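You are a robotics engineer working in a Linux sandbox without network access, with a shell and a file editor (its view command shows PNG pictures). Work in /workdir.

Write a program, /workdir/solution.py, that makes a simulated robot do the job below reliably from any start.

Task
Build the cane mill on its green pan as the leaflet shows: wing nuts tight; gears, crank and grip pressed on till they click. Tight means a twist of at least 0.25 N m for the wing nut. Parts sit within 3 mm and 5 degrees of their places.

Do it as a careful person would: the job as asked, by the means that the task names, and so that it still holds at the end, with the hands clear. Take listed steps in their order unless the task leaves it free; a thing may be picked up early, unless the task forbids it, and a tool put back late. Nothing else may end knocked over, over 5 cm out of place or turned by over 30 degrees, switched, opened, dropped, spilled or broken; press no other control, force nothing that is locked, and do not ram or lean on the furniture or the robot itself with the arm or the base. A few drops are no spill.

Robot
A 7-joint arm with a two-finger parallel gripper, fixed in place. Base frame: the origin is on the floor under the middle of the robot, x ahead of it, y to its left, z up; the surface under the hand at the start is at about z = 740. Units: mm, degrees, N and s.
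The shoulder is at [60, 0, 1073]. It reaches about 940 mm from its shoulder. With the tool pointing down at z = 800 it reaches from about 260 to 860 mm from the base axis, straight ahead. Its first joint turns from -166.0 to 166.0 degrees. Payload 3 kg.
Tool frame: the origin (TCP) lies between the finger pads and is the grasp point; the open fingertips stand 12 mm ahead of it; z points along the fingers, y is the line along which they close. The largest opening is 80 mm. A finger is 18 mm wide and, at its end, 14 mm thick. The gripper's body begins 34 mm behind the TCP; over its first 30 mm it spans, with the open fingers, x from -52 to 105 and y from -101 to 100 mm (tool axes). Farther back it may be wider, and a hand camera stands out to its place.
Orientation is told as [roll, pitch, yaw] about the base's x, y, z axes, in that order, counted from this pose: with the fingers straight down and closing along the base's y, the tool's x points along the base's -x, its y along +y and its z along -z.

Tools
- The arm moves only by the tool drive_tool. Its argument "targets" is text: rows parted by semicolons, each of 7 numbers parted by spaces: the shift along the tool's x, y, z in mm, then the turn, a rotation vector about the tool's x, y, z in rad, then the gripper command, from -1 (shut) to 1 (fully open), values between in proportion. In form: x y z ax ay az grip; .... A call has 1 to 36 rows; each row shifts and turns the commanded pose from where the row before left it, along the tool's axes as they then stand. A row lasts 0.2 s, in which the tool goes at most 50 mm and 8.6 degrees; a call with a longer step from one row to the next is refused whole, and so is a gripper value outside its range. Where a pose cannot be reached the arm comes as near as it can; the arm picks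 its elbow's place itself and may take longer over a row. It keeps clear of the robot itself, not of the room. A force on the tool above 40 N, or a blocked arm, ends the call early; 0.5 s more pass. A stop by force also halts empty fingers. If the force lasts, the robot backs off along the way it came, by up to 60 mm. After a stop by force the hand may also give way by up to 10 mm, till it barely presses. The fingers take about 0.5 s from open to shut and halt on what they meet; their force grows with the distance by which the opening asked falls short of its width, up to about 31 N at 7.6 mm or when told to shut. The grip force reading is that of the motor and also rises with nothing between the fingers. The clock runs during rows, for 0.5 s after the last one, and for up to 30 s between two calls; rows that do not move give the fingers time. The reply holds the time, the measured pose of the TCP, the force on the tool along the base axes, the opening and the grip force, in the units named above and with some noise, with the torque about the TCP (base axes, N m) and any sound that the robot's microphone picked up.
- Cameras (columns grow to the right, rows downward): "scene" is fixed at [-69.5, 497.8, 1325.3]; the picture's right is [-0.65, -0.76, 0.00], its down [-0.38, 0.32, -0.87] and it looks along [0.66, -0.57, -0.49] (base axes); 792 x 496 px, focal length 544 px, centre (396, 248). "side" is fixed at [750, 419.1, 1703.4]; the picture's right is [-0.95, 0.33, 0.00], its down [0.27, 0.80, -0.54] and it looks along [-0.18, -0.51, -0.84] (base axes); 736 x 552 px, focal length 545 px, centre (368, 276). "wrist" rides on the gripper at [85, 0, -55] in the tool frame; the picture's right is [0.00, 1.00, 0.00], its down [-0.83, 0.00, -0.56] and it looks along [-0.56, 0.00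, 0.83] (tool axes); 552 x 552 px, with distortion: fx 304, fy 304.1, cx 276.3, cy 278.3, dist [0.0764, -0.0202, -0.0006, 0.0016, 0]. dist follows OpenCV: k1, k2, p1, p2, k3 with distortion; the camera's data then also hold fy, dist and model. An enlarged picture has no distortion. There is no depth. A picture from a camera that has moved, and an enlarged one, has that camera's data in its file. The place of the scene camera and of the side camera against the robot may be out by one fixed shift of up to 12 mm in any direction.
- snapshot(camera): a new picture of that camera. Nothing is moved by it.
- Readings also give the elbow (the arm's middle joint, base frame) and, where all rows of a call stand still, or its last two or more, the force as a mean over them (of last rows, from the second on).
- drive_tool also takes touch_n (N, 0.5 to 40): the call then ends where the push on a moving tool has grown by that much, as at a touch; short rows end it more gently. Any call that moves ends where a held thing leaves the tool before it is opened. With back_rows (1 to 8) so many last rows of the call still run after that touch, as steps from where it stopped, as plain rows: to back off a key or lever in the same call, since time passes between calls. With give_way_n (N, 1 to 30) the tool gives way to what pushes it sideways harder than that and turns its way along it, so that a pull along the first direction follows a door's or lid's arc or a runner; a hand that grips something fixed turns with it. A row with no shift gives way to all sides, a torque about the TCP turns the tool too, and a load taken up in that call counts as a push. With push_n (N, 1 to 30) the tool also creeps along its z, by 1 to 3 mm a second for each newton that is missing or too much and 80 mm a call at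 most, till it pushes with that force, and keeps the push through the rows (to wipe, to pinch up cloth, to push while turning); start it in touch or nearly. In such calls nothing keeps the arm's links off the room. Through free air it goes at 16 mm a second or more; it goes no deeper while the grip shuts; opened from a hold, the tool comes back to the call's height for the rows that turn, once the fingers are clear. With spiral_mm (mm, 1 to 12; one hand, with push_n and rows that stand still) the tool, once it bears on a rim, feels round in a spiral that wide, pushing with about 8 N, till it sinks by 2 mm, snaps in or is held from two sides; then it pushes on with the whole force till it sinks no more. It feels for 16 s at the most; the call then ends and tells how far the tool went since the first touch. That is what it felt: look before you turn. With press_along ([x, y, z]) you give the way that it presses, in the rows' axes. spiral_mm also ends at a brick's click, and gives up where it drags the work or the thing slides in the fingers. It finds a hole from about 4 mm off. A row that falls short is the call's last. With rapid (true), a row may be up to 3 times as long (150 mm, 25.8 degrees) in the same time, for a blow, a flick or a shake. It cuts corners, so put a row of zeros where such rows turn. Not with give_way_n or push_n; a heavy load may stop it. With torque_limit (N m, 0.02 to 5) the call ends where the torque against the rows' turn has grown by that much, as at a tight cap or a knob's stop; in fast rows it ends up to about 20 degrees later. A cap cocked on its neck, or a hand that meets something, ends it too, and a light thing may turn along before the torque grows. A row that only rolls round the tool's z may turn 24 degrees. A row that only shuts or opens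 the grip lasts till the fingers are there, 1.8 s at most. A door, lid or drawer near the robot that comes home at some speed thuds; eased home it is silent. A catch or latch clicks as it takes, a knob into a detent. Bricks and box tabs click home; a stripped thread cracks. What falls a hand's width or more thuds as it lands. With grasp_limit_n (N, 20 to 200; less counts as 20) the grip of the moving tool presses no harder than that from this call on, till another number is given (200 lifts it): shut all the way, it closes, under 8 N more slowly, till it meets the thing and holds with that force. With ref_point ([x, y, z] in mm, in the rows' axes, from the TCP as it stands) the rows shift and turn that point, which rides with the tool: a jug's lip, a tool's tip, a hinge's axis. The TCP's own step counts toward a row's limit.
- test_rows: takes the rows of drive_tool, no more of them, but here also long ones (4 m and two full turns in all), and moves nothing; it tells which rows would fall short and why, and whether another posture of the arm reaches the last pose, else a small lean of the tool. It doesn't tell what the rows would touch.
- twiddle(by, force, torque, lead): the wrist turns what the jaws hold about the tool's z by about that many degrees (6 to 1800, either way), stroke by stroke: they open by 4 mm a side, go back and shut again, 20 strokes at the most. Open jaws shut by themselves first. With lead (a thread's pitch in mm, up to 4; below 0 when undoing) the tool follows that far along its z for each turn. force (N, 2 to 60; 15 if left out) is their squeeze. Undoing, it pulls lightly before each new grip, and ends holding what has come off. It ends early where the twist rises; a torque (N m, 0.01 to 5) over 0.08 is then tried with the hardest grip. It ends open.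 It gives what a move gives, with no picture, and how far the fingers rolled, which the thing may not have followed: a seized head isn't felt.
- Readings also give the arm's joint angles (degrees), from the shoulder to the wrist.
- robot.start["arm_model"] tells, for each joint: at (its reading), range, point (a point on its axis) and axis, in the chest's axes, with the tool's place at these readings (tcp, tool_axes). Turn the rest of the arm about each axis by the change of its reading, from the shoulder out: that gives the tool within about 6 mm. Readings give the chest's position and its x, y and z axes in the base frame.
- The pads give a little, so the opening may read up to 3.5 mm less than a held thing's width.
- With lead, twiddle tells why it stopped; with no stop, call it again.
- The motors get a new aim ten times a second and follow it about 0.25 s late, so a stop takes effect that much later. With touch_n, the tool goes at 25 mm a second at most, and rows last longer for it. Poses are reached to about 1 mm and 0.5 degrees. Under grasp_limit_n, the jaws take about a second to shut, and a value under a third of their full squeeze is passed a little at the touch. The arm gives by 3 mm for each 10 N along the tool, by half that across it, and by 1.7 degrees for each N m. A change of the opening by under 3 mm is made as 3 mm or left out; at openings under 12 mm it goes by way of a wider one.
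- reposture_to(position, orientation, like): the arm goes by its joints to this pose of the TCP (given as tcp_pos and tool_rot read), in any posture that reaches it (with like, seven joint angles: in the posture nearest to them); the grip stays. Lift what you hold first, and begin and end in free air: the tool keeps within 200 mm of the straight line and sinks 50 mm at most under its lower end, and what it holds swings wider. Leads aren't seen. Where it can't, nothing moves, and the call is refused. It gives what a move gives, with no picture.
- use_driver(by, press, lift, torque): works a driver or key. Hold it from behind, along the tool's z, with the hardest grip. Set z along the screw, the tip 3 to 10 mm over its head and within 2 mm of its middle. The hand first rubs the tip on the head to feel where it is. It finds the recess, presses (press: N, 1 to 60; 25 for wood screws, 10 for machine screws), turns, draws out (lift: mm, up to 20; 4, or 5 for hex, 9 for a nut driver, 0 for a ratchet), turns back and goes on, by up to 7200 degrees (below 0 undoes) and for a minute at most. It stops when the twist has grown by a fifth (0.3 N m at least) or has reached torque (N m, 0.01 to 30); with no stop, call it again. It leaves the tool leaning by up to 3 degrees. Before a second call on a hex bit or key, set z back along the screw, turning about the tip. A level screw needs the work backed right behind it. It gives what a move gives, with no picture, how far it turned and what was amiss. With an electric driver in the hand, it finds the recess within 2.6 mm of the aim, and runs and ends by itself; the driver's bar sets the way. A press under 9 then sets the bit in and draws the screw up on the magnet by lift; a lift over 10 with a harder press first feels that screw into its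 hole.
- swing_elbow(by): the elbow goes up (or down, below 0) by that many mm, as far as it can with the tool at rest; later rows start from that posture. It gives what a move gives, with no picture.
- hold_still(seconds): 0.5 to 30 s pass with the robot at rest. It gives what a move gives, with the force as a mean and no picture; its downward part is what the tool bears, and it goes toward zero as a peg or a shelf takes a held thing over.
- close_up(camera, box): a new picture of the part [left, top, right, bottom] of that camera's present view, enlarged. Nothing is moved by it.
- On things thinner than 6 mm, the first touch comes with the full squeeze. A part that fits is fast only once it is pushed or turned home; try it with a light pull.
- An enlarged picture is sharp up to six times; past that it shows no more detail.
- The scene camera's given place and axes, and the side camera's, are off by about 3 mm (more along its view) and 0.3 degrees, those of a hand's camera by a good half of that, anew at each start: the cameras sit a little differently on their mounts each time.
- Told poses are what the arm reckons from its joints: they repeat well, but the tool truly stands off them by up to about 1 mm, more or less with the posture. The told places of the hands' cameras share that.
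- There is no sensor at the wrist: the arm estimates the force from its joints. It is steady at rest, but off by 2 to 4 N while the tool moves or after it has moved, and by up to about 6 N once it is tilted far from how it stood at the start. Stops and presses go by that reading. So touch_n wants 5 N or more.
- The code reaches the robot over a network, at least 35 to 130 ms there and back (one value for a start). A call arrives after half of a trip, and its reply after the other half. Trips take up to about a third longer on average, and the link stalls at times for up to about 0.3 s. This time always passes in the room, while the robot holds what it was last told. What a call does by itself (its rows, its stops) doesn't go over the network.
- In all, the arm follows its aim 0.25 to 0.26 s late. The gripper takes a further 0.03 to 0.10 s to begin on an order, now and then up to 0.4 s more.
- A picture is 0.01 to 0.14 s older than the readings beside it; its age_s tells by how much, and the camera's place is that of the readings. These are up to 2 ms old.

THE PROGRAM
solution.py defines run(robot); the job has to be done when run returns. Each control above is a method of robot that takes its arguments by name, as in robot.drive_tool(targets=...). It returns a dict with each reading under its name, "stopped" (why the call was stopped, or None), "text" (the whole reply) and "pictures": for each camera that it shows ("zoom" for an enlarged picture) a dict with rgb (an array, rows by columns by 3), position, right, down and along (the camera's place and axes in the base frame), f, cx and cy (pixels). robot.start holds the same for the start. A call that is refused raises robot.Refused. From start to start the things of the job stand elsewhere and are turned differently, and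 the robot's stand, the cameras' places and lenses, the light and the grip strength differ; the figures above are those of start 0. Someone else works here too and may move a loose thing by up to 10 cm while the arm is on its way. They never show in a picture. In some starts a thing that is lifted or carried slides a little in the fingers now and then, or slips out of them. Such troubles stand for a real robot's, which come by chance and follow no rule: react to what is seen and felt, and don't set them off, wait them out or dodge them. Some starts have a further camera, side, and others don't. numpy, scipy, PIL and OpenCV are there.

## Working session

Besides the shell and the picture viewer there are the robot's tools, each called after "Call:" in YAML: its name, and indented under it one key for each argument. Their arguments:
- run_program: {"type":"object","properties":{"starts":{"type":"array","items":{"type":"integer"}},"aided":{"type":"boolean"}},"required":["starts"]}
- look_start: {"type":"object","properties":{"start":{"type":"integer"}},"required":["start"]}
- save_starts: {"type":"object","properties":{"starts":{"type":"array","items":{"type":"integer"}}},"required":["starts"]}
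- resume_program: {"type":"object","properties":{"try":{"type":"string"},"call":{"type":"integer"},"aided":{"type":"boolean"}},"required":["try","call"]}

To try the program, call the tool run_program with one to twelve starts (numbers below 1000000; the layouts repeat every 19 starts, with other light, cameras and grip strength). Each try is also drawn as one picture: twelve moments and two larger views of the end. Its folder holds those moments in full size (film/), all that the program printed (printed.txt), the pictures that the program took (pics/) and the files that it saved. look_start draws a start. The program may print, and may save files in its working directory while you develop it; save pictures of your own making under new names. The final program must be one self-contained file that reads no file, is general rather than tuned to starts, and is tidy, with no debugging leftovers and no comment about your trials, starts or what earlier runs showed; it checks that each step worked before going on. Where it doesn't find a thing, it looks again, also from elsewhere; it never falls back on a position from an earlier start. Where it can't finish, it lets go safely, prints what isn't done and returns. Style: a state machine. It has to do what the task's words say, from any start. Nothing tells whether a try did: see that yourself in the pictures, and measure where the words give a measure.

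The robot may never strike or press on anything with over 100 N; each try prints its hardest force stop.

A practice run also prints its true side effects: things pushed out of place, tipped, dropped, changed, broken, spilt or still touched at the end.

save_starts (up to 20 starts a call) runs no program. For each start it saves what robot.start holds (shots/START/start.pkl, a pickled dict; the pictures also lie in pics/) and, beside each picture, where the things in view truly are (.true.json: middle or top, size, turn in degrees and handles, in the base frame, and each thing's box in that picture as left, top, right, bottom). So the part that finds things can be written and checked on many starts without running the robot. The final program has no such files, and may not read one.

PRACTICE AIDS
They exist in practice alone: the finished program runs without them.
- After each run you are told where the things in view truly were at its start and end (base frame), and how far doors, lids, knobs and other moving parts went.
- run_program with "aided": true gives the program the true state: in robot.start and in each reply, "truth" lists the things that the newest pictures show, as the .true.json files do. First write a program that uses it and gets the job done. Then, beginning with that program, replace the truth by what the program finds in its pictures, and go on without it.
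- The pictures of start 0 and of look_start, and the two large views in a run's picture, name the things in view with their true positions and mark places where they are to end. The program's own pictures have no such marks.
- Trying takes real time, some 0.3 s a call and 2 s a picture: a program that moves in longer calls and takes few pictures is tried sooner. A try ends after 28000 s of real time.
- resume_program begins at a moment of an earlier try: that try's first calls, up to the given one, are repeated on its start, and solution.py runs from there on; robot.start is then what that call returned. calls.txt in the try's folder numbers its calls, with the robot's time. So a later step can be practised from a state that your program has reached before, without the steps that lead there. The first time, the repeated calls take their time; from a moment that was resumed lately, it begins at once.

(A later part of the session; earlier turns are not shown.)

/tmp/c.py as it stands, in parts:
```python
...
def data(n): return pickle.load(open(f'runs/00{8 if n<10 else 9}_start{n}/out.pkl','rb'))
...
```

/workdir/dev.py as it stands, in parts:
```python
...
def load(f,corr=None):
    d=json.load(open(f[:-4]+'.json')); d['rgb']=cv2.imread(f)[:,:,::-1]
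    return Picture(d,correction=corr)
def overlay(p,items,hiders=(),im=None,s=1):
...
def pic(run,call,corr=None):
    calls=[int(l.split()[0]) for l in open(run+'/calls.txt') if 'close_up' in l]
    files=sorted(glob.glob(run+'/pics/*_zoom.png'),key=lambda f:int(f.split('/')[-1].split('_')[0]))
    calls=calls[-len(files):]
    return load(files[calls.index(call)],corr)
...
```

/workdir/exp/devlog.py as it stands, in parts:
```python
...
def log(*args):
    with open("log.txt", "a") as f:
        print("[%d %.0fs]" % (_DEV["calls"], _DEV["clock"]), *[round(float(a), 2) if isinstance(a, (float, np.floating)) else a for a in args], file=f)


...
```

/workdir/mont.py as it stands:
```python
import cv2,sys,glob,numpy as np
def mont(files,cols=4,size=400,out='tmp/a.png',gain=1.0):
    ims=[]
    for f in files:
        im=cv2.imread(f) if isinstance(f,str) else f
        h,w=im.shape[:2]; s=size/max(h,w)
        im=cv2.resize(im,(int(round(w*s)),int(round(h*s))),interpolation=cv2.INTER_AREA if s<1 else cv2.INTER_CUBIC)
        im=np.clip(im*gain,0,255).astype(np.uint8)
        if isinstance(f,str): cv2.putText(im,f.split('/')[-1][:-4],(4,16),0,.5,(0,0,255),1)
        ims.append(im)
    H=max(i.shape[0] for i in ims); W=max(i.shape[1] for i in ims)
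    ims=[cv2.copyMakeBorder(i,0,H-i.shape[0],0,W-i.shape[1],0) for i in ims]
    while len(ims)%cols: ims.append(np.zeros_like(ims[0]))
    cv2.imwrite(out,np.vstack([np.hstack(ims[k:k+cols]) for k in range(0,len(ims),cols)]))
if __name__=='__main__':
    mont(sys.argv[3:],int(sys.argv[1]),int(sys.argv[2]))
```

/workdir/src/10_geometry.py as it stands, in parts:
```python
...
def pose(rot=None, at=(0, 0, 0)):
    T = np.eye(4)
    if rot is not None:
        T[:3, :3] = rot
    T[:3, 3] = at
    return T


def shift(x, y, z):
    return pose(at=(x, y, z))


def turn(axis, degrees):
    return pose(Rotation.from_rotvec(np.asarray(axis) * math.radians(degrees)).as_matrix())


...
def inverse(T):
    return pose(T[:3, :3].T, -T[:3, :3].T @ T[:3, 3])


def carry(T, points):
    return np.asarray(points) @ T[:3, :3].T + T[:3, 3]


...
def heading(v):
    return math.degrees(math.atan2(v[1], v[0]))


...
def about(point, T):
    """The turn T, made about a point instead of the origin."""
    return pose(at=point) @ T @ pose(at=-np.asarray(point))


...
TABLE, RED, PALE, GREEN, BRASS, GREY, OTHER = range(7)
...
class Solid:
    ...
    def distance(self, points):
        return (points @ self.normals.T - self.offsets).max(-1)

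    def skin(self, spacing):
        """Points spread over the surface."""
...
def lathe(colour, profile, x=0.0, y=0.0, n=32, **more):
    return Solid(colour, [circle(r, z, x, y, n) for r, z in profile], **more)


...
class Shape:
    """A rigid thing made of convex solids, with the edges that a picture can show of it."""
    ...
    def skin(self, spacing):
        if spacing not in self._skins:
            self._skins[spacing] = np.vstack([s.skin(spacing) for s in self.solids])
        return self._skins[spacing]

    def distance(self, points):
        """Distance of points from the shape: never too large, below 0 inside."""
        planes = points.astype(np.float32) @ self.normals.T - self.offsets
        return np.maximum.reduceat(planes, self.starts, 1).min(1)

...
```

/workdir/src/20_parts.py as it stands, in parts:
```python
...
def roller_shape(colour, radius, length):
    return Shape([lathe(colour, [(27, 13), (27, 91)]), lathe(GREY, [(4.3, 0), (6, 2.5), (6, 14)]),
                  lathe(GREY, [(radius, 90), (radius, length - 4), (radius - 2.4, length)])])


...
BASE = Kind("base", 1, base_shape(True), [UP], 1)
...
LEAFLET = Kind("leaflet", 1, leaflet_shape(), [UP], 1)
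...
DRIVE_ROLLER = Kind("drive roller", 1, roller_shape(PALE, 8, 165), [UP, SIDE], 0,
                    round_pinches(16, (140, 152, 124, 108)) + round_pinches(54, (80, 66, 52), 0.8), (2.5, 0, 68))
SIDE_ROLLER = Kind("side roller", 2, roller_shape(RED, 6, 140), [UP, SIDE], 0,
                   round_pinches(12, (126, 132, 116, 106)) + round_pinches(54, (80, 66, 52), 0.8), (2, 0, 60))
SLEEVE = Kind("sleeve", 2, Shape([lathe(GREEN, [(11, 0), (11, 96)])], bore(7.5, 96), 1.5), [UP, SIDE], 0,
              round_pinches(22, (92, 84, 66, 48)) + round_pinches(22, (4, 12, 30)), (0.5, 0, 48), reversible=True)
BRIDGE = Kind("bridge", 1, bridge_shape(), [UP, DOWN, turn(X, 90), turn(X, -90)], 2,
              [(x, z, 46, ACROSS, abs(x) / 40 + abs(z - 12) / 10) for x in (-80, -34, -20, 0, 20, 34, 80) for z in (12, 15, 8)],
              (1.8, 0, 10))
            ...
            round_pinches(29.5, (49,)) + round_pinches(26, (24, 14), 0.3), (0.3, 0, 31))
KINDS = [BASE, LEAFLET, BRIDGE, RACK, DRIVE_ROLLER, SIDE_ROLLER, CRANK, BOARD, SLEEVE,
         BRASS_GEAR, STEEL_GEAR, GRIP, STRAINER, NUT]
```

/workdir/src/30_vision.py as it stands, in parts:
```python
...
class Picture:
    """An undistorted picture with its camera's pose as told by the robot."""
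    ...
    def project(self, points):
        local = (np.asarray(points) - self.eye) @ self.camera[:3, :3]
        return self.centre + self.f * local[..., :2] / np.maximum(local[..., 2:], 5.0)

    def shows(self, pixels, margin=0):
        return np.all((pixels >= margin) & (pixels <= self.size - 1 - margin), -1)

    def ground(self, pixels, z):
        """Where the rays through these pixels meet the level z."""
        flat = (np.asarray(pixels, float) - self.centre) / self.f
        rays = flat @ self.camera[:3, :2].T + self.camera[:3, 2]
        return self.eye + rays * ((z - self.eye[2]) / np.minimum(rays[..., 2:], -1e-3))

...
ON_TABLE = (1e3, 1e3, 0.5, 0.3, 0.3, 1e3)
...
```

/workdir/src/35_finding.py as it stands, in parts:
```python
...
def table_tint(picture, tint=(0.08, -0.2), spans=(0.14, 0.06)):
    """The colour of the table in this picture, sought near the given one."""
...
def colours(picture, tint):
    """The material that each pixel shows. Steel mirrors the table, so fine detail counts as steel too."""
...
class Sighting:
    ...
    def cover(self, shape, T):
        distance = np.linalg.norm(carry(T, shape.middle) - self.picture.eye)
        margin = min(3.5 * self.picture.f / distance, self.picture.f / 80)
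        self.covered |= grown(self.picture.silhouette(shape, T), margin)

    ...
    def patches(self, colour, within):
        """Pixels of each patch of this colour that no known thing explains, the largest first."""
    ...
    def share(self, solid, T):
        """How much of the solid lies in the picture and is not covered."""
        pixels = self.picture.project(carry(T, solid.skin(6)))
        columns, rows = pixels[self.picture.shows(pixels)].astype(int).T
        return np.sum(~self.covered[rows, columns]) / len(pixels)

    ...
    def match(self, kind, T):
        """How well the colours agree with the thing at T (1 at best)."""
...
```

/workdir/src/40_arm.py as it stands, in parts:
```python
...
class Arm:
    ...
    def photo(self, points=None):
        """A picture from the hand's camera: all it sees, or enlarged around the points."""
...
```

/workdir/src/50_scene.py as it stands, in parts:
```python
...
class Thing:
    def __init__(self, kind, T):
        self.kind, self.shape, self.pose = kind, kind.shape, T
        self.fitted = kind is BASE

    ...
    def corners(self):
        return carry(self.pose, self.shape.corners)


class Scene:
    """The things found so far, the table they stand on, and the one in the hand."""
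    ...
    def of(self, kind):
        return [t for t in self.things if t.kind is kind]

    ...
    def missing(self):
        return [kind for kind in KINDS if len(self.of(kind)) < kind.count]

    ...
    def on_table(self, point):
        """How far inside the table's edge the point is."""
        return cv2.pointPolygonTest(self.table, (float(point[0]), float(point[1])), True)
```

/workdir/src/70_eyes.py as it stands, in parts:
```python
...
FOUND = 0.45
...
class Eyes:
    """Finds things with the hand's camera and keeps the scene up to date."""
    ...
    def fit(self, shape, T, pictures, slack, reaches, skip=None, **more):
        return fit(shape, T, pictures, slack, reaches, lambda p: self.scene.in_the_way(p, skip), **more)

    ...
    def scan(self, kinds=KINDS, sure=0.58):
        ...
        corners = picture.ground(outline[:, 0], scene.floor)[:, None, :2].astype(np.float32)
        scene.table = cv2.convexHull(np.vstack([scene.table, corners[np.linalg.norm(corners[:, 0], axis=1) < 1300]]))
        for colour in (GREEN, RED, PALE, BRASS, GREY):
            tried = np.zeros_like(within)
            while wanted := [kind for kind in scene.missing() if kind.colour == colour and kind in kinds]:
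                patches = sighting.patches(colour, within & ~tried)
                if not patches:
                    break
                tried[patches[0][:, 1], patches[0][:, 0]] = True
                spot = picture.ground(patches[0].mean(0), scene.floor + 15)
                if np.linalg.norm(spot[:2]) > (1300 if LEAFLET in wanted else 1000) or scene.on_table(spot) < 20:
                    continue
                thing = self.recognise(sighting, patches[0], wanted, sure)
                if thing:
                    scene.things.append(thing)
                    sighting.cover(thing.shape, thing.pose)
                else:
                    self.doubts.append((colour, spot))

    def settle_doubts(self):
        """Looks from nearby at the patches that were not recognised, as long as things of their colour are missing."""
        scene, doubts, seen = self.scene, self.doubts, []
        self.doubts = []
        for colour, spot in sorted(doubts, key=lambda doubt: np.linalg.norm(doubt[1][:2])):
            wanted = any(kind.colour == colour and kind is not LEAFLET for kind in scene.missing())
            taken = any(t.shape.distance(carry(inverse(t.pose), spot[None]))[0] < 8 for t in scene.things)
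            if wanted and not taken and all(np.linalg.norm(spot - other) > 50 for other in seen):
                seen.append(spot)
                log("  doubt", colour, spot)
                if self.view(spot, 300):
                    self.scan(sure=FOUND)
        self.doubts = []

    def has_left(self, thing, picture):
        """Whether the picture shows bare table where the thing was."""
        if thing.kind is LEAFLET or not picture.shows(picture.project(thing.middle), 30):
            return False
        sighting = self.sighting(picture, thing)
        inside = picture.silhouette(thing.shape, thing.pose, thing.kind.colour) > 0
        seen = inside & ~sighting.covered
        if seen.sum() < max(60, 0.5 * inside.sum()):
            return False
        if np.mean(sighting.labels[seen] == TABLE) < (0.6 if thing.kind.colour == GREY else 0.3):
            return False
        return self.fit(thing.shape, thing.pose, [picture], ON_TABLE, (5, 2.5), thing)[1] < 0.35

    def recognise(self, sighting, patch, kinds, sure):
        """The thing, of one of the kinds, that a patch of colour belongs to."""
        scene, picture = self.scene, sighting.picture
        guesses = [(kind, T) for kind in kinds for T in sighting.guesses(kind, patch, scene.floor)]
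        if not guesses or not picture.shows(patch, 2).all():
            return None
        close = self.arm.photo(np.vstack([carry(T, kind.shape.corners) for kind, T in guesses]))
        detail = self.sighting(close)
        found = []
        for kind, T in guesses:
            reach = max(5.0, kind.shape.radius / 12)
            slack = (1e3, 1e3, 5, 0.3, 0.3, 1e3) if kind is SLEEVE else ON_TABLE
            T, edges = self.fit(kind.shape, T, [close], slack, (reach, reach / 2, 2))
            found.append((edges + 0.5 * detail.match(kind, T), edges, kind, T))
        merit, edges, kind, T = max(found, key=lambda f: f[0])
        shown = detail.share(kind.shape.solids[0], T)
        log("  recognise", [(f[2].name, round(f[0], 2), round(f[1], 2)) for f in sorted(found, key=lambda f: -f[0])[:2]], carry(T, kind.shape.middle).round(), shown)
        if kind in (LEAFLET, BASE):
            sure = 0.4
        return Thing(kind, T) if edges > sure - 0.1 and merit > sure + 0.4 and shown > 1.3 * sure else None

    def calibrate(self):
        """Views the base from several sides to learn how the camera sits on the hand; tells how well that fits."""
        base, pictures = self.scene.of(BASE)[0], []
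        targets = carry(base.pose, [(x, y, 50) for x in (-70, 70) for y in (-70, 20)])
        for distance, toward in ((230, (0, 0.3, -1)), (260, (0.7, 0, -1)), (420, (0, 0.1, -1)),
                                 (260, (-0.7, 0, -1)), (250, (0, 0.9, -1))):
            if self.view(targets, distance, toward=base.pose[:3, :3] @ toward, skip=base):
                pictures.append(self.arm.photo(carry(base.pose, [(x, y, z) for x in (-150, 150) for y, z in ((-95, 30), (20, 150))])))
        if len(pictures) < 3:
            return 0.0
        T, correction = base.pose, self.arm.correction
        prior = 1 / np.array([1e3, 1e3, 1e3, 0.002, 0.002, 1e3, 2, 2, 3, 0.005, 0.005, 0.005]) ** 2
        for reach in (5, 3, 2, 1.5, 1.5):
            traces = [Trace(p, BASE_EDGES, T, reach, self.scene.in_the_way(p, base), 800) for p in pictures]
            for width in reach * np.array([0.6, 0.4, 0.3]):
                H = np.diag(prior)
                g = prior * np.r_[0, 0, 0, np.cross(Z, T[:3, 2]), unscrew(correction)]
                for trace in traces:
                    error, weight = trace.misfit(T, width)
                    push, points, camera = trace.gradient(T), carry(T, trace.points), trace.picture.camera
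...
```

```bash
cd /workdir && grep -h -v "steel gear', 0.[0-3]" runs/011_start4/log.txt | cut -c1-130 | head -70; echo; grep -h "side roller\|leaflet" runs/011_start14/log.txt runs/011_start0/log.txt runs/011_start12/log.txt| cut -c1-130
```

```text
[3 2s]   recognise [('base', 0.92, 0.5), ('base', 0.76, 0.38)] [607. 100. 828.] 1.0
[3 2s] ahead -0.14
[4 3s] station 0 True
[6 3s]   recognise [('crank', 0.96, 0.56), ('sleeve', 0.66, 0.32)] [ 579. -169.  761.] 1.0
[7 3s]   recognise [('sleeve', 0.38, 0.17), ('sleeve', 0.38, 0.17)] [936.  -9. 751.] 1.0
[8 3s]   recognise [('bridge', 0.83, 0.37), ('grip', 0.63, 0.28)] [ 681. -241.  750.] 1.0
[9 3s]   recognise [('side roller', 0.99, 0.55), ('side roller', 0.67, 0.21)] [553. 313. 810.] 1.0
[10 3s]   recognise [('side roller', 1.25, 0.83), ('grip', 0.76, 0.39)] [442. 128. 810.] 1.0
[11 3s]   recognise [('grip', 1.25, 0.76), ('grip', 0.87, 0.41)] [ 467. -131.  754.] 1.0
[12 3s]   recognise [('roller rack', 0.94, 0.57), ('peg board', 0.65, 0.32)] [692. 338. 749.] 0.69
[13 3s]   recognise [('drive roller', 0.34, 0.23), ('drive roller', 0.28, 0.17)] [ 672. -229.  767.] 0.89
[14 3s]   recognise [('peg board', 0.32, 0.22), ('peg board', 0.27, 0.15)] [ 728. -238.  754.] 0.46
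[15 3s]   recognise [('drive roller', 0.32, 0.2), ('peg board', 0.3, 0.18)] [ 736. -279.  767.] 0.46
[16 3s]   recognise [('brass gear', 1.24, 0.77), ('brass gear', 0.84, 0.43)] [ 592. -319.  754.] 1.0
[17 3s]   recognise [('steel gear', 0.77, 0.36), ('steel gear', 0.76, 0.31)] [480. -13. 752.] 1.0
[18 3s]   recognise [('strainer', 1.07, 0.84), ('strainer', 1.04, 0.81)] [407. 295. 756.] 1.0
[19 3s]   recognise [('steel gear', 0.48, 0.33), ('steel gear', 0.43, 0.28)] [942. -79. 771.] 1.0
[20 3s]   recognise [('steel gear', 1.19, 0.74), ('steel gear', 1.19, 0.74)] [773.  34. 752.] 1.0
[21 17s] station -22 True
[23 17s]   recognise [('crank', 0.99, 0.58), ('crank', 0.64, 0.24)] [ 580. -170.  761.] 1.0
[24 17s]   recognise [('bridge', 1.03, 0.56), ('bridge', 0.99, 0.52)] [ 682. -242.  749.] 1.0
[25 17s]   recognise [('steel gear', 1.27, 0.78), ('steel gear', 1.27, 0.78)] [481. -14. 752.] 1.0
[26 22s] station -44 True
[28 26s] station 22 True
[30 26s]   recognise [('sleeve', 1.33, 0.9), ('sleeve', 0.64, 0.21)] [610. 451. 788.] 0.48
[31 26s]   recognise [('sleeve', 0.44, 0.23), ('sleeve', 0.44, 0.23)] [927. 113. 751.] 0.5
[32 26s]   recognise [('sleeve', 0.59, 0.37), ('sleeve', 0.59, 0.37)] [953. 165. 751.] 1.0
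[33 26s]   recognise [('roller rack', 1.2, 0.73), ('drive roller', 0.66, 0.22)] [691. 435. 749.] 0.78
[34 26s]   recognise [('drive roller', 1.12, 0.69), ('drive roller', 0.78, 0.34)] [753. 224. 822.] 0.95
[35 26s]   recognise [('peg board', 0.78, 0.47)] [606. 490. 754.] 0.41
[36 26s]   recognise [('wing nut', 0.44, 0.27), ('wing nut', 0.43, 0.3)] [893. 327. 751.] 1.0
[37 26s]   recognise [('wing nut', 0.94, 0.73), ('wing nut', 0.94, 0.73)] [560. 624. 751.] 1.0
[38 26s]   recognise [('wing nut', 0.35, 0.22), ('wing nut', 0.35, 0.22)] [906. 141. 749.] 1.0
[39 31s] station 44 True
[41 31s]   recognise [('sleeve', 1.37, 0.91), ('sleeve', 0.86, 0.39)] [609. 527. 791.] 0.92
[42 31s]   recognise [('sleeve', 1.36, 0.91), ('sleeve', 0.88, 0.41)] [608. 447. 791.] 0.58
[43 31s]   recognise [('peg board', 1.05, 0.65)] [605. 485. 754.] 0.83
[44 31s]   recognise [('wing nut', 0.95, 0.74), ('wing nut', 0.95, 0.74)] [559. 624. 751.] 1.0
[44 31s] missing ['leaflet', 'sleeve', 'wing nut']
[44 31s]   doubt 5 [556.9 619.4 755. ]
[47 35s]   recognise [('sleeve', 0.75, 0.45), ('sleeve', 0.65, 0.16)] [609. 443. 788.] 0.57
[48 35s]   recognise [('wing nut', 1.26, 0.8), ('wing nut', 1.26, 0.8)] [563. 627. 751.] 1.0
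[48 35s]   doubt 5 [879.6 146.3 755. ]
[51 39s]   recognise [('sleeve', 0.71, 0.54)] [906. 146. 788.] 1.0
[52 39s]   recognise [('sleeve', 0.49, 0.33), ('sleeve', 0.42, 0.22)] [936.  35. 788.] 0.53
[53 39s]   recognise [('wing nut', 0.42, 0.25), ('wing nut', 0.38, 0.18)] [951. 309. 751.] 1.0
[54 39s]   recognise [('wing nut', 0.76, 0.37), ('wing nut', 0.76, 0.37)] [907. -78. 749.] 1.0
[55 39s]   recognise [('wing nut', 0.5, 0.38), ('wing nut', 0.48, 0.31)] [892. 275. 751.] 1.0
[56 39s]   recognise [('wing nut', 0.74, 0.45), ('wing nut', 0.7, 0.4)] [897. 172. 751.] 1.0
[57 39s]   recognise [('wing nut', 0.33, 0.29), ('wing nut', 0.33, 0.26)] [952.  91. 749.] 1.0
[58 39s]   recognise [('wing nut', 0.61, 0.35), ('wing nut', 0.61, 0.35)] [959.  36. 749.] 1.0
[59 39s]   recognise [('wing nut', 0.66, 0.48), ('wing nut', 0.56, 0.45)] [941. 165. 751.] 1.0
[60 39s]   recognise [('wing nut', 0.5, 0.21), ('wing nut', 0.47, 0.22)] [735. 331. 751.] 0.65
[61 39s]   recognise [('wing nut', 0.5, 0.36), ('wing nut', 0.48, 0.34)] [732. 116. 751.] 0.37
[61 39s]   doubt 3 [932.3 141.9 755. ]
[64 47s]   recognise [('sleeve', 0.66, 0.45), ('sleeve', 0.66, 0.45)] [948. -75. 752.] 1.0
[65 47s]   recognise [('sleeve', 0.53, 0.38), ('sleeve', 0.53, 0.38)] [914.   0. 752.] 1.0
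[66 47s]   recognise [('sleeve', 0.5, 0.34), ('sleeve', 0.5, 0.34)] [926. 164. 750.] 1.0
[67 47s]   recognise [('sleeve', 0.5, 0.33), ('sleeve', 0.5, 0.33)] [925. 165. 751.] 1.0
[68 47s]   recognise [('wing nut', 0.45, 0.3), ('wing nut', 0.44, 0.27)] [896. 321. 751.] 1.0
[69 47s]   recognise [('wing nut', 0.39, 0.32), ('wing nut', 0.39, 0.32)] [ 974. -153.  749.] 1.0
[70 47s]   recognise [('wing nut', 0.75, 0.46), ('wing nut', 0.65, 0.38)] [728. 123. 751.] 1.0
[71 47s]   recognise [('wing nut', 0.6, 0.29), ('wing nut', 0.53, 0.26)] [901. 164. 751.] 1.0
[72 47s]   recognise [('wing nut', 0.38, 0.31), ('wing nut', 0.38, 0.31)] [978. 272. 749.] 1.0
[73 47s]   recognise [('wing nut', 0.59, 0.39), ('wing nut', 0.58, 0.42)] [908. -17. 751.] 1.0
[74 47s]   recognise [('wing nut', 0.77, 0.53), ('wing nut', 0.67, 0.48)] [950. 158. 749.] 1.0
[75 47s]   recognise [('wing nut', 0.59, 0.43), ('wing nut', 0.59, 0.43)] [901. 313. 749.] 1.0
[76 47s]   recognise [('wing nut', 0.3, 0.28), ('wing nut', 0.3, 0.28)] [987.  13. 749.] 1.0
[77 47s]   recognise [('wing nut', 0.4, 0.3), ('wing nut', 0.37, 0.28)] [980.  -5. 751.] 1.0
[78 47s]   recognise [('wing nut', 0.41, 0.26), ('wing nut', 0.4, 0.26)] [901.  38. 751.] 1.0

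[11 2s]   recognise [('side roller', 1.06, 0.65), ('grip', 0.69, 0.27)] [849. 219. 810.] 0.43
[33 19s]   recognise [('side roller', 0.39, 0.39), ('side roller', 0.37, 0.37)] [623.  44. 767.] 0.0
[34 19s]   recognise [('side roller', 0.35, 0.25), ('side roller', 0.34, 0.23)] [619. 122. 767.] 0.86
[35 19s]   recognise [('leaflet', 0.98, 0.72)] [946. -78. 876.] 1.0
[49 34s]   recognise [('side roller', 1.23, 0.77), ('side roller', 0.81, 0.34)] [848. 217. 810.] 1.0
[50 34s]   recognise [('side roller', 0.93, 0.46), ('side roller', 0.86, 0.38)] [715. 394. 767.] 1.0
[56 38s]   recognise [('side roller', 1.09, 0.6), ('side roller', 0.85, 0.37)] [715. 394. 767.] 0.55
[57 38s] missing ['side roller', 'sleeve', 'steel gear', 'strainer']
[66 45s]   recognise [('side roller', 0.57, 0.57), ('side roller', 0.35, 0.35)] [716. 425. 767.] 0.01
[76 57s]   recognise [('side roller', 0.88, 0.39), ('side roller', 0.76, 0.28)] [713. 393. 767.] 1.0
[9 3s]   recognise [('side roller', 1.06, 0.65), ('side roller', 0.7, 0.27)] [762. -30. 810.] 1.0
[10 3s]   recognise [('side roller', 1.04, 0.58), ('side roller', 0.78, 0.31)] [793. 205. 810.] 0.41
[22 12s]   recognise [('leaflet', 0.79, 0.55), ('grip', 0.7, 0.29)] [956. -26. 875.] 0.8
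[41 26s]   recognise [('side roller', 1.23, 0.77), ('side roller', 0.75, 0.28)] [793. 204. 810.] 1.0
[46 30s] missing ['leaflet', 'bridge', 'peg board', 'steel gear', 'grip']
[56 39s] missing ['leaflet']
[11 3s]   recognise [('side roller', 0.86, 0.39), ('side roller', 0.84, 0.37)] [606. 170. 767.] 0.98
[16 3s]   recognise [('leaflet', -0.05, 0.05)] [625. 238. 875.] 0.06
[51 39s]   recognise [('side roller', 1.0, 0.53), ('side roller', 0.94, 0.46)] [576. 152. 767.] 0.97
[52 39s]   recognise [('side roller', 1.14, 0.68), ('side roller', 0.75, 0.3)] [894. 327. 810.] 1.0
[60 43s] missing ['leaflet', 'crank', 'sleeve']
[90 74s] missing ['leaflet', 'sleeve']
```

```bash
cd /workdir && cat > /tmp/r.py <<'E'
import sys; sys.path.insert(0,'/workdir')
from dev import *
ims=[]
for call in (50,56,76):
    p=pic('runs/011_start14',call)
    items=[]
    for c,yaws in (((718,429),range(0,360,90)),((715,394),range(0,360,90))):
        T,s=max((fit(SIDE_ROLLER.shape,shift(*c,740)@turn(Z,175+y)@SIDE_ROLLER.rests[1],[p],ON_TABLE,(6,3,2)) for y in yaws),key=lambda a:a[1])
        print(call,carry(T,SIDE_ROLLER.shape.middle),heading(T[:,2]),s); items.append(T)
    ims.append(overlay(p,[(SIDE_ROLLER.shape,items[0])]))
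mont(ims,3,500)
E
python3 /tmp/r.py
```

```text
50 [717.66 430.08 767.06] 85.0242642449525 0.605374393152885
50 [714.56 393.81 767.03] -94.89265656274127 0.46093784207820565
56 [718.01 429.62 767.04] 84.60900810589943 0.5081880006265014
56 [714.49 393.72 767.02] -96.26449091716961 0.4046461649720128
76 [716.38 429.34 766.99] 84.82884981702622 0.5970569848102082
76 [713.13 393.27 766.98] -95.09807058522621 0.4428199136879136
```

View /workdir/tmp/a.png

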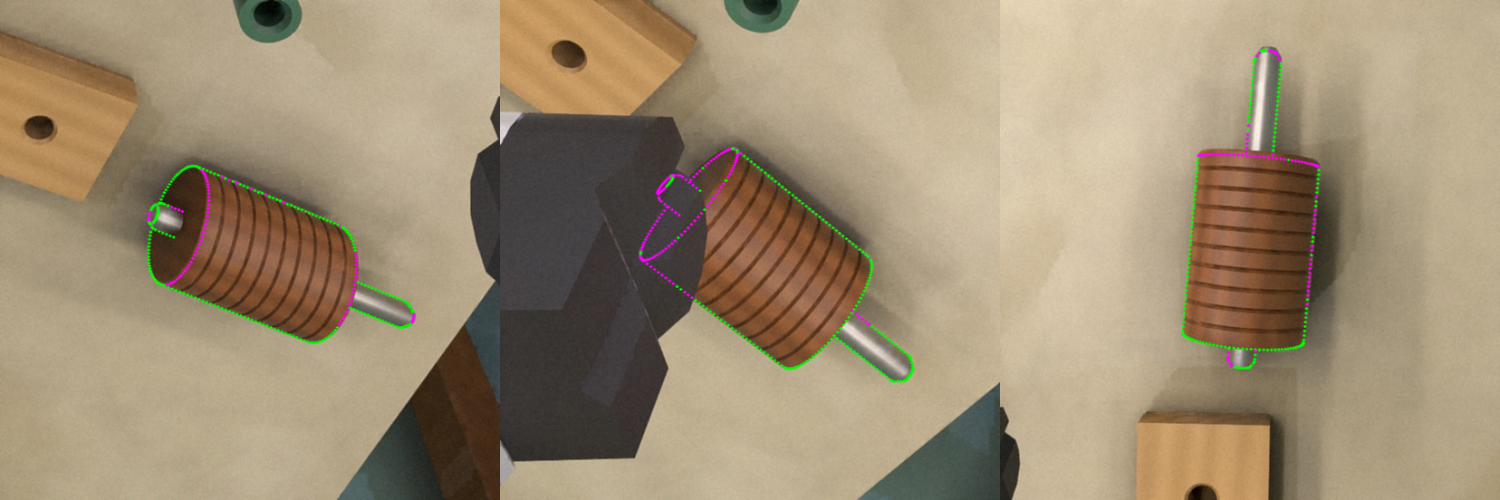

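```bash
cd /workdir && cat > /tmp/r.py <<'E'
import sys; sys.path.insert(0,'/tmp'); from c import *
res,_=pickle.load(open('tmp/col.pkl','rb'))
def build(R,z0,z1,c,rs,L,tr,tl,s0,colour=RED):
    return Shape([lathe(colour, [(R-c,z0),(R, z0+c), (R, z1-c),(R-c,z1)]), lathe(GREY, [(s0, 0), (6, 2.5), (6, 14)]),
                  lathe(GREY, [(rs, 90), (rs, L - tl), (tr, L)])],spacing=50)
import dev
for name,k,P in (('side roller',SIDE_ROLLER,dict(R=27,z0=13,z1=91,c=1.5,rs=6,L=140,tr=3.6,tl=4,s0=4.3)),('drive roller',DRIVE_ROLLER,dict(R=27,z0=13,z1=91,c=1.5,rs=8,L=165,tr=5.6,tl=4,s0=4.3))):
    ims=[]
    for n in STARTS:
        truth,out=data(n)
        for tag,z,tool,t in out:
            if tag=='zoom' and t['name']==name and (t['tilt']>45 or n in (0,1,3)):
                T,s=res[n,name,tuple(t['centre'])]
                p=Picture(z); ims.append((n,s,p,T))
    ims.sort(key=lambda a:-a[1])
    print([(n,round(s,2)) for n,s,_,_ in ims])
    if k is SIDE_ROLLER: keep=[i for i in ims if abs(i[3][2,2])<.5][:2]
    else: keep+= [i for i in ims if abs(i[3][2,2])<.5][:1]
mont([overlay(p,[((SIDE_ROLLER if i<2 else DRIVE_ROLLER).shape,T)],s=1.2) for i,(n,s,p,T) in enumerate(keep)],3,660)
E
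python3 /tmp/r.py
```

```text
[(1, 0.79), (13, 0.77), (10, 0.77), (0, 0.76), (9, 0.7), (3, 0.61), (2, 0.54), (0, 0.5), (17, 0.49), (17, 0.49), (1, 0.43), (3, 0.35), (14, 0.34), (12, 0.28), (18, 0.18)]
[(1, 0.8), (3, 0.73), (0, 0.67), (14, 0.26)]
```

View /workdir/tmp/a.png

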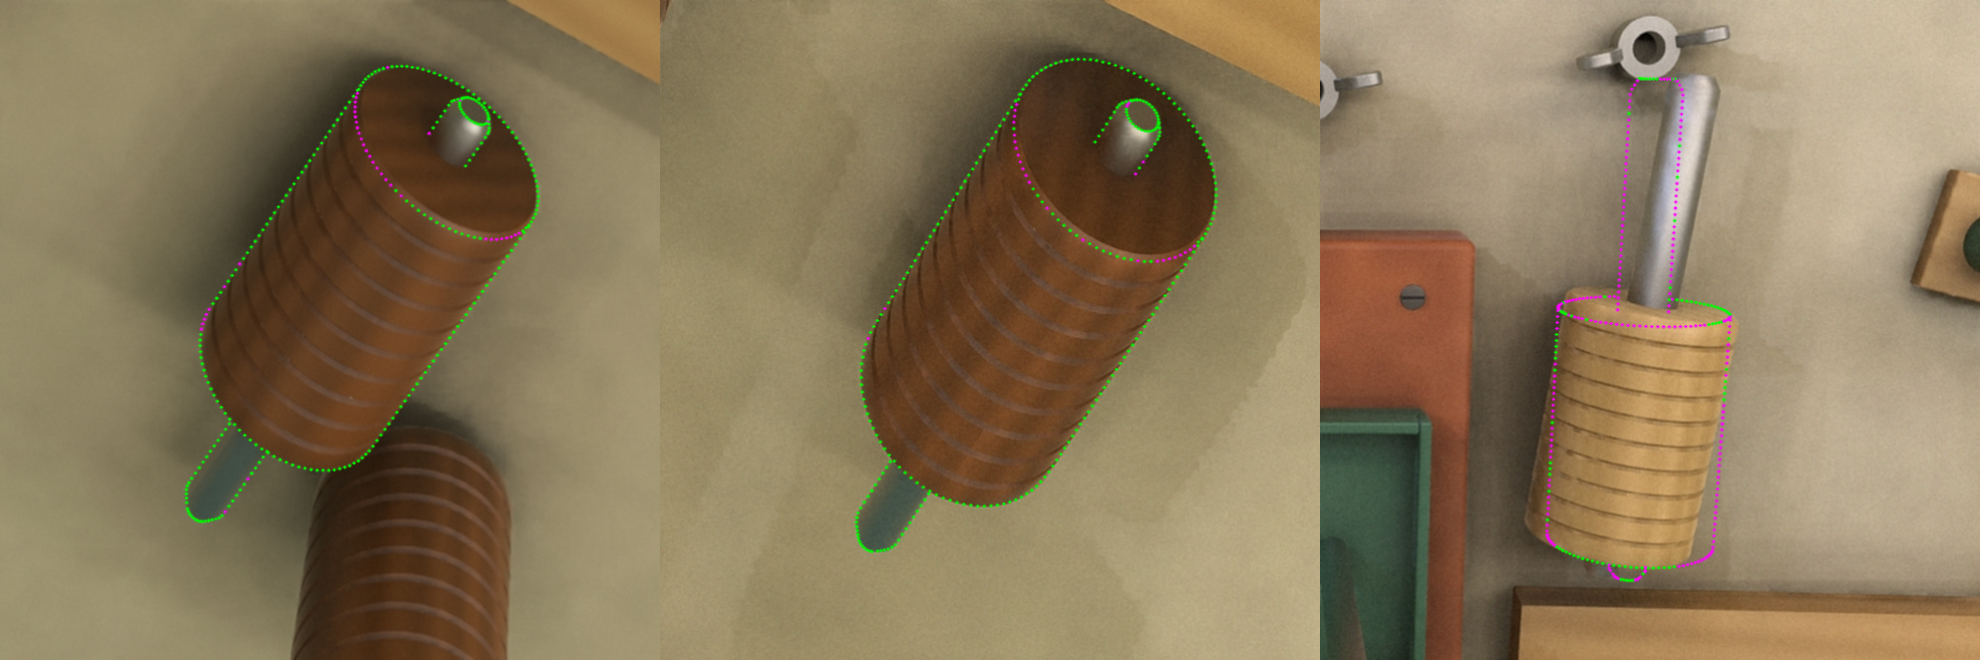

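```bash
cd /workdir && python3 - <<'E'
s=open('src/20_parts.py').read()
s=s.replace("lathe(colour, [(27, 13), (27, 91)]), lathe(GREY, [(4.3, 0), (6, 2.5), (6, 14)]),","lathe(colour, [(26, 13), (27, 14), (27, 90), (26, 91)]), lathe(GREY, [(4.3, 0), (6, 2.5), (6, 14)]),")
s=s.replace("KINDS = [BASE, LEAFLET, BRIDGE,","KINDS = [BASE, BRIDGE,")
open('src/20_parts.py','w').write(s)

s=open('src/70_eyes.py').read()
s=s.replace('''                tried[patches[0][:, 1], patches[0][:, 0]] = True
                spot = picture.ground(patches[0].mean(0), scene.floor + 15)
                if np.linalg.norm(spot[:2]) > (1300 if LEAFLET in wanted else 1000) or scene.on_table(spot) < 20:
                    continue
                thing = self.recognise(sighting, patches[0], wanted, sure)
                if thing:
                    scene.things.append(thing)
                    sighting.cover(thing.shape, thing.pose)
                else:
                    self.doubts.append((colour, spot))
''','''                spot = picture.ground(patches[0].mean(0), scene.floor + 40)
                near = np.linalg.norm(spot[:2]) < 1100 and scene.on_table(spot) > 20
                thing = near and self.recognise(sighting, patches[0], wanted, sure)
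                if thing:
                    scene.things.append(thing)
                    sighting.cover(thing.shape, thing.pose)
                else:
                    tried[patches[0][:, 1], patches[0][:, 0]] = True
                    self.doubts += [(colour, picture.ground(patches[0].mean(0), scene.floor + 15))] * int(near)
''')
s=s.replace("wanted = any(kind.colour == colour and kind is not LEAFLET for kind in scene.missing())","wanted = any(kind.colour == colour for kind in scene.missing())")
a=s.index('    def recognise'); b=s.index('    def calibrate')
s=s[:a]+'''    def recognise(self, sighting, patch, kinds, sure):
        """The thing, of one of the kinds, that a patch of colour belongs to."""
        scene, picture = self.scene, sighting.picture
        guesses = [(kind, T) for kind in kinds for T in sighting.guesses(kind, patch, scene.floor)]
        if not guesses or not picture.shows(patch, 2).all():
            return None
        close = self.arm.photo(np.vstack([carry(T, kind.shape.corners) for kind, T in guesses]))
        detail = self.sighting(close)

        def judge(kind, T, reach):
            slack = (1e3, 1e3, 5, 0.3, 0.3, 1e3) if kind is SLEEVE else ON_TABLE
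            T, edges = self.fit(kind.shape, T, [close], slack, (reach, reach / 2, 2))
            return edges + 0.5 * detail.match(kind, T), edges, kind, T

        found = [judge(kind, T, max(5.0, kind.shape.radius / 12)) for kind, T in guesses]
        _, _, kind, T = max(found, key=lambda f: f[0])
        body = carry(T, kind.shape.solids[0].corners.mean(0))
        found += [judge(kind, about(body, turn(Z, yaw)) @ T, 4) for yaw in (180, 8, -8)]
        merit, edges, kind, T = max(found, key=lambda f: f[0])
        shown = detail.share(kind.shape.solids[0], T)
        log("  recognise", kind.name, merit, edges, carry(T, kind.shape.middle).round(), shown)
        sure = FOUND if kind is BASE else sure
        whole = shown > (0.93 if kind.shape.radius > 100 else 0.4 if edges > 0.7 else 0.7)
        return Thing(kind, T) if edges > sure - 0.05 and merit > sure + 0.35 and whole else None

    def find_leaflet(self, ahead):
        """Seeks the leaflet, which faces the robot, by its red print; tells whether it was found."""
        shape, picture = LEAFLET.shape, self.arm.photo()
        sighting = self.sighting(picture)
        red = cv2.GaussianBlur(((sighting.labels == RED) & ~sighting.covered).astype(np.float32), (0, 0), 2)
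        drawings = Shape([s for s in shape.solids if s.colour == RED])
        points = shape.solids[1].skin(16)
        points = points[np.abs(drawings.distance(points) - 9) > 6]
        inked = drawings.distance(points) < 3
        points = np.vstack([points[inked][::2], points[~inked][::14]])
        inked = drawings.distance(points) < 3
        weights = np.where(inked, 1 / inked.sum(), -1.5 / (~inked).sum())
        feet = carry(turn(Z, ahead), [(x, y, self.scene.floor) for x in range(600, 1200, 10) for y in range(-450, 451, 10)])
        guesses = []
        for facing in (turn(Z, ahead - 90 + yaw) for yaw in range(-36, 37, 4)):
            pixels = picture.project(feet[:, None] + carry(facing, points)).astype(np.float32)
            scores = cv2.remap(red, pixels, None, cv2.INTER_NEAREST) @ weights
            guesses.append((scores.max(), pose(at=feet[scores.argmax()]) @ facing))
        guesses.sort(key=lambda guess: -guess[0])
        T, edges = max((self.fit(shape, T, [picture], ON_TABLE, (16, 8, 4)) for _, T in guesses[:4]), key=lambda f: f[1])
        log("  leaflet", guesses[0][0], edges, T[:3, 3], heading(T[:, 0]))
        if guesses[0][0] > 0.2 and edges > 0.35:
            self.scene.things.append(Thing(LEAFLET, T))
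        return bool(self.scene.of(LEAFLET))

'''+s[b:]
s=s.replace("        if thing.kind is LEAFLET or not picture.shows","        if not picture.shows")
open('src/70_eyes.py','w').write(s)
s=open('src/50_scene.py').read()
s=s.replace("self.fitted = kind is BASE","self.fitted = kind in (BASE, LEAFLET)")
open('src/50_scene.py','w').write(s)
E
cat > /tmp/lf.py <<'E'
import sys; sys.path.insert(0,'/tmp'); from c import *
class A: pass
ims=[]
for n in STARTS:
    truth,out=data(n)
    w=[o for o in out if o[0]=='wide'][2]
    arm=A(); p=Picture(w[1],w[2],80); arm.photo=lambda: p
    sc=Scene(); e=Eyes(arm,sc,None)
    t=time.time(); print(n,end=' '); e.find_leaflet(heading(p.eye))
    if sc.things and len(ims)<4 and n%4==0: ims.append(overlay(p,[(LEAFLET.shape,sc.things[0].pose)]))
print(time.time()-t)
mont(ims,4,450)
E
python3 /tmp/lf.py | cut -c1-100
```

```text
0   leaflet 0.3015205032822246 0.6017679147427133 [883.81 -49.46 740.42] -82.40569293838885
1   leaflet 0.3517727307305158 0.13261361901414195 [ 643.85 -207.02  740.  ] -88.57915160622413
2   leaflet 0.2960095501982027 0.7187735964008078 [800.45  28.65 740.28] -90.235126284658
3   leaflet 0.41399942714673754 0.13476339531034143 [ 655.37 -220.14  740.  ] -89.77678743364214
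4   leaflet 0.4140550050783435 0.11675588794757794 [ 644.11 -167.54  739.98] -87.73231684035981
6   leaflet 0.28829723641026983 0.5536688645899476 [867.77 121.71 740.48] -103.17385086641947
7   leaflet 0.29000738862341985 0.617603934006887 [827.31  13.5  740.35] -90.96231623491147
8   leaflet 0.24284042560648625 0.626703202613383 [781.33 -35.56 740.34] -90.58486018201157
9   leaflet 0.35370092627244487 0.1627577500936692 [ 599.35 -273.02  739.78] -85.65062589397795
10   leaflet 0.3545669030805977 0.12844049233179106 [600.11 122.17 739.94] -96.76731569663963
11   leaflet 0.5032208282970295 0.15169084336496494 [635.14  46.58 740.06] -93.38422512301821
12   leaflet 0.4046294860887895 0.09707460291814785 [602.26 249.53 740.01] -114.44515696137894
13   leaflet 0.36384960761391366 0.10219363448743622 [ 595.66 -213.69  739.98] -94.62649772808123
14   leaflet 0.2807276492197005 0.12147158473639022 [601.1  146.42 740.08] -113.51901357139776
15   leaflet 0.33374340209347947 0.19080618112299497 [ 653.44 -224.02  739.96] -83.771886615869
16   leaflet 0.38234617885229844 0.12581194948859475 [357.57 483.53 739.87] -50.71206351736362
17   leaflet 0.2413034686783257 0.2212368792182744 [819.92 -63.19 740.03] -83.25590004250739
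18   leaflet 0.24447332777703704 0.11450907362942801 [ 708.33 -257.71  740.02] -92.5357184498889
0.5732052326202393
```

```bash
cd /workdir && cat > /tmp/lf2.py <<'E'
import sys; sys.path.insert(0,'/tmp'); from c import *
PAL=np.array([(200,200,200),(0,0,200),(120,200,255),(0,140,0),(0,200,200),(255,255,255),(0,0,0)],np.uint8)
ims=[]
for n,at,yaw in ((2,[800.45,28.65,740.28],-90.235),(8,[781.33,-35.56,740.34],-90.58)):
    truth,out=data(n); w=[o for o in out if o[0]=='wide'][2]; p=Picture(w[1],w[2],80)
    T=pose(at=at)@turn(Z,yaw)@turn(X,62)
    xs,ys=np.meshgrid(np.arange(-240,240,.5),np.arange(330,-20,-.5))
    px=p.project(carry(T,np.dstack([xs,ys,0*xs]))).astype(np.float32)
    im=cv2.remap(p.rgb[:,:,::-1].copy(),px,None,cv2.INTER_CUBIC)
    lab=cv2.remap(PAL[colours(p,table_tint(p))],px,None,cv2.INTER_NEAREST)
    for s in LEAFLET.shape.solids:
        if s.colour==RED:
            c=carry(inverse(turn(X,62)),s.corners); q=np.column_stack([(c[:,0]+240)*2,(330-c[:,1])*2]).astype(np.int32)
            cv2.polylines(lab,[cv2.convexHull(q)],True,(255,0,0),2)
    ims+=[im,lab]
mont([ims[0],ims[1]],2,900)
E
python3 /tmp/lf2.py
```

```text
(no output)
```

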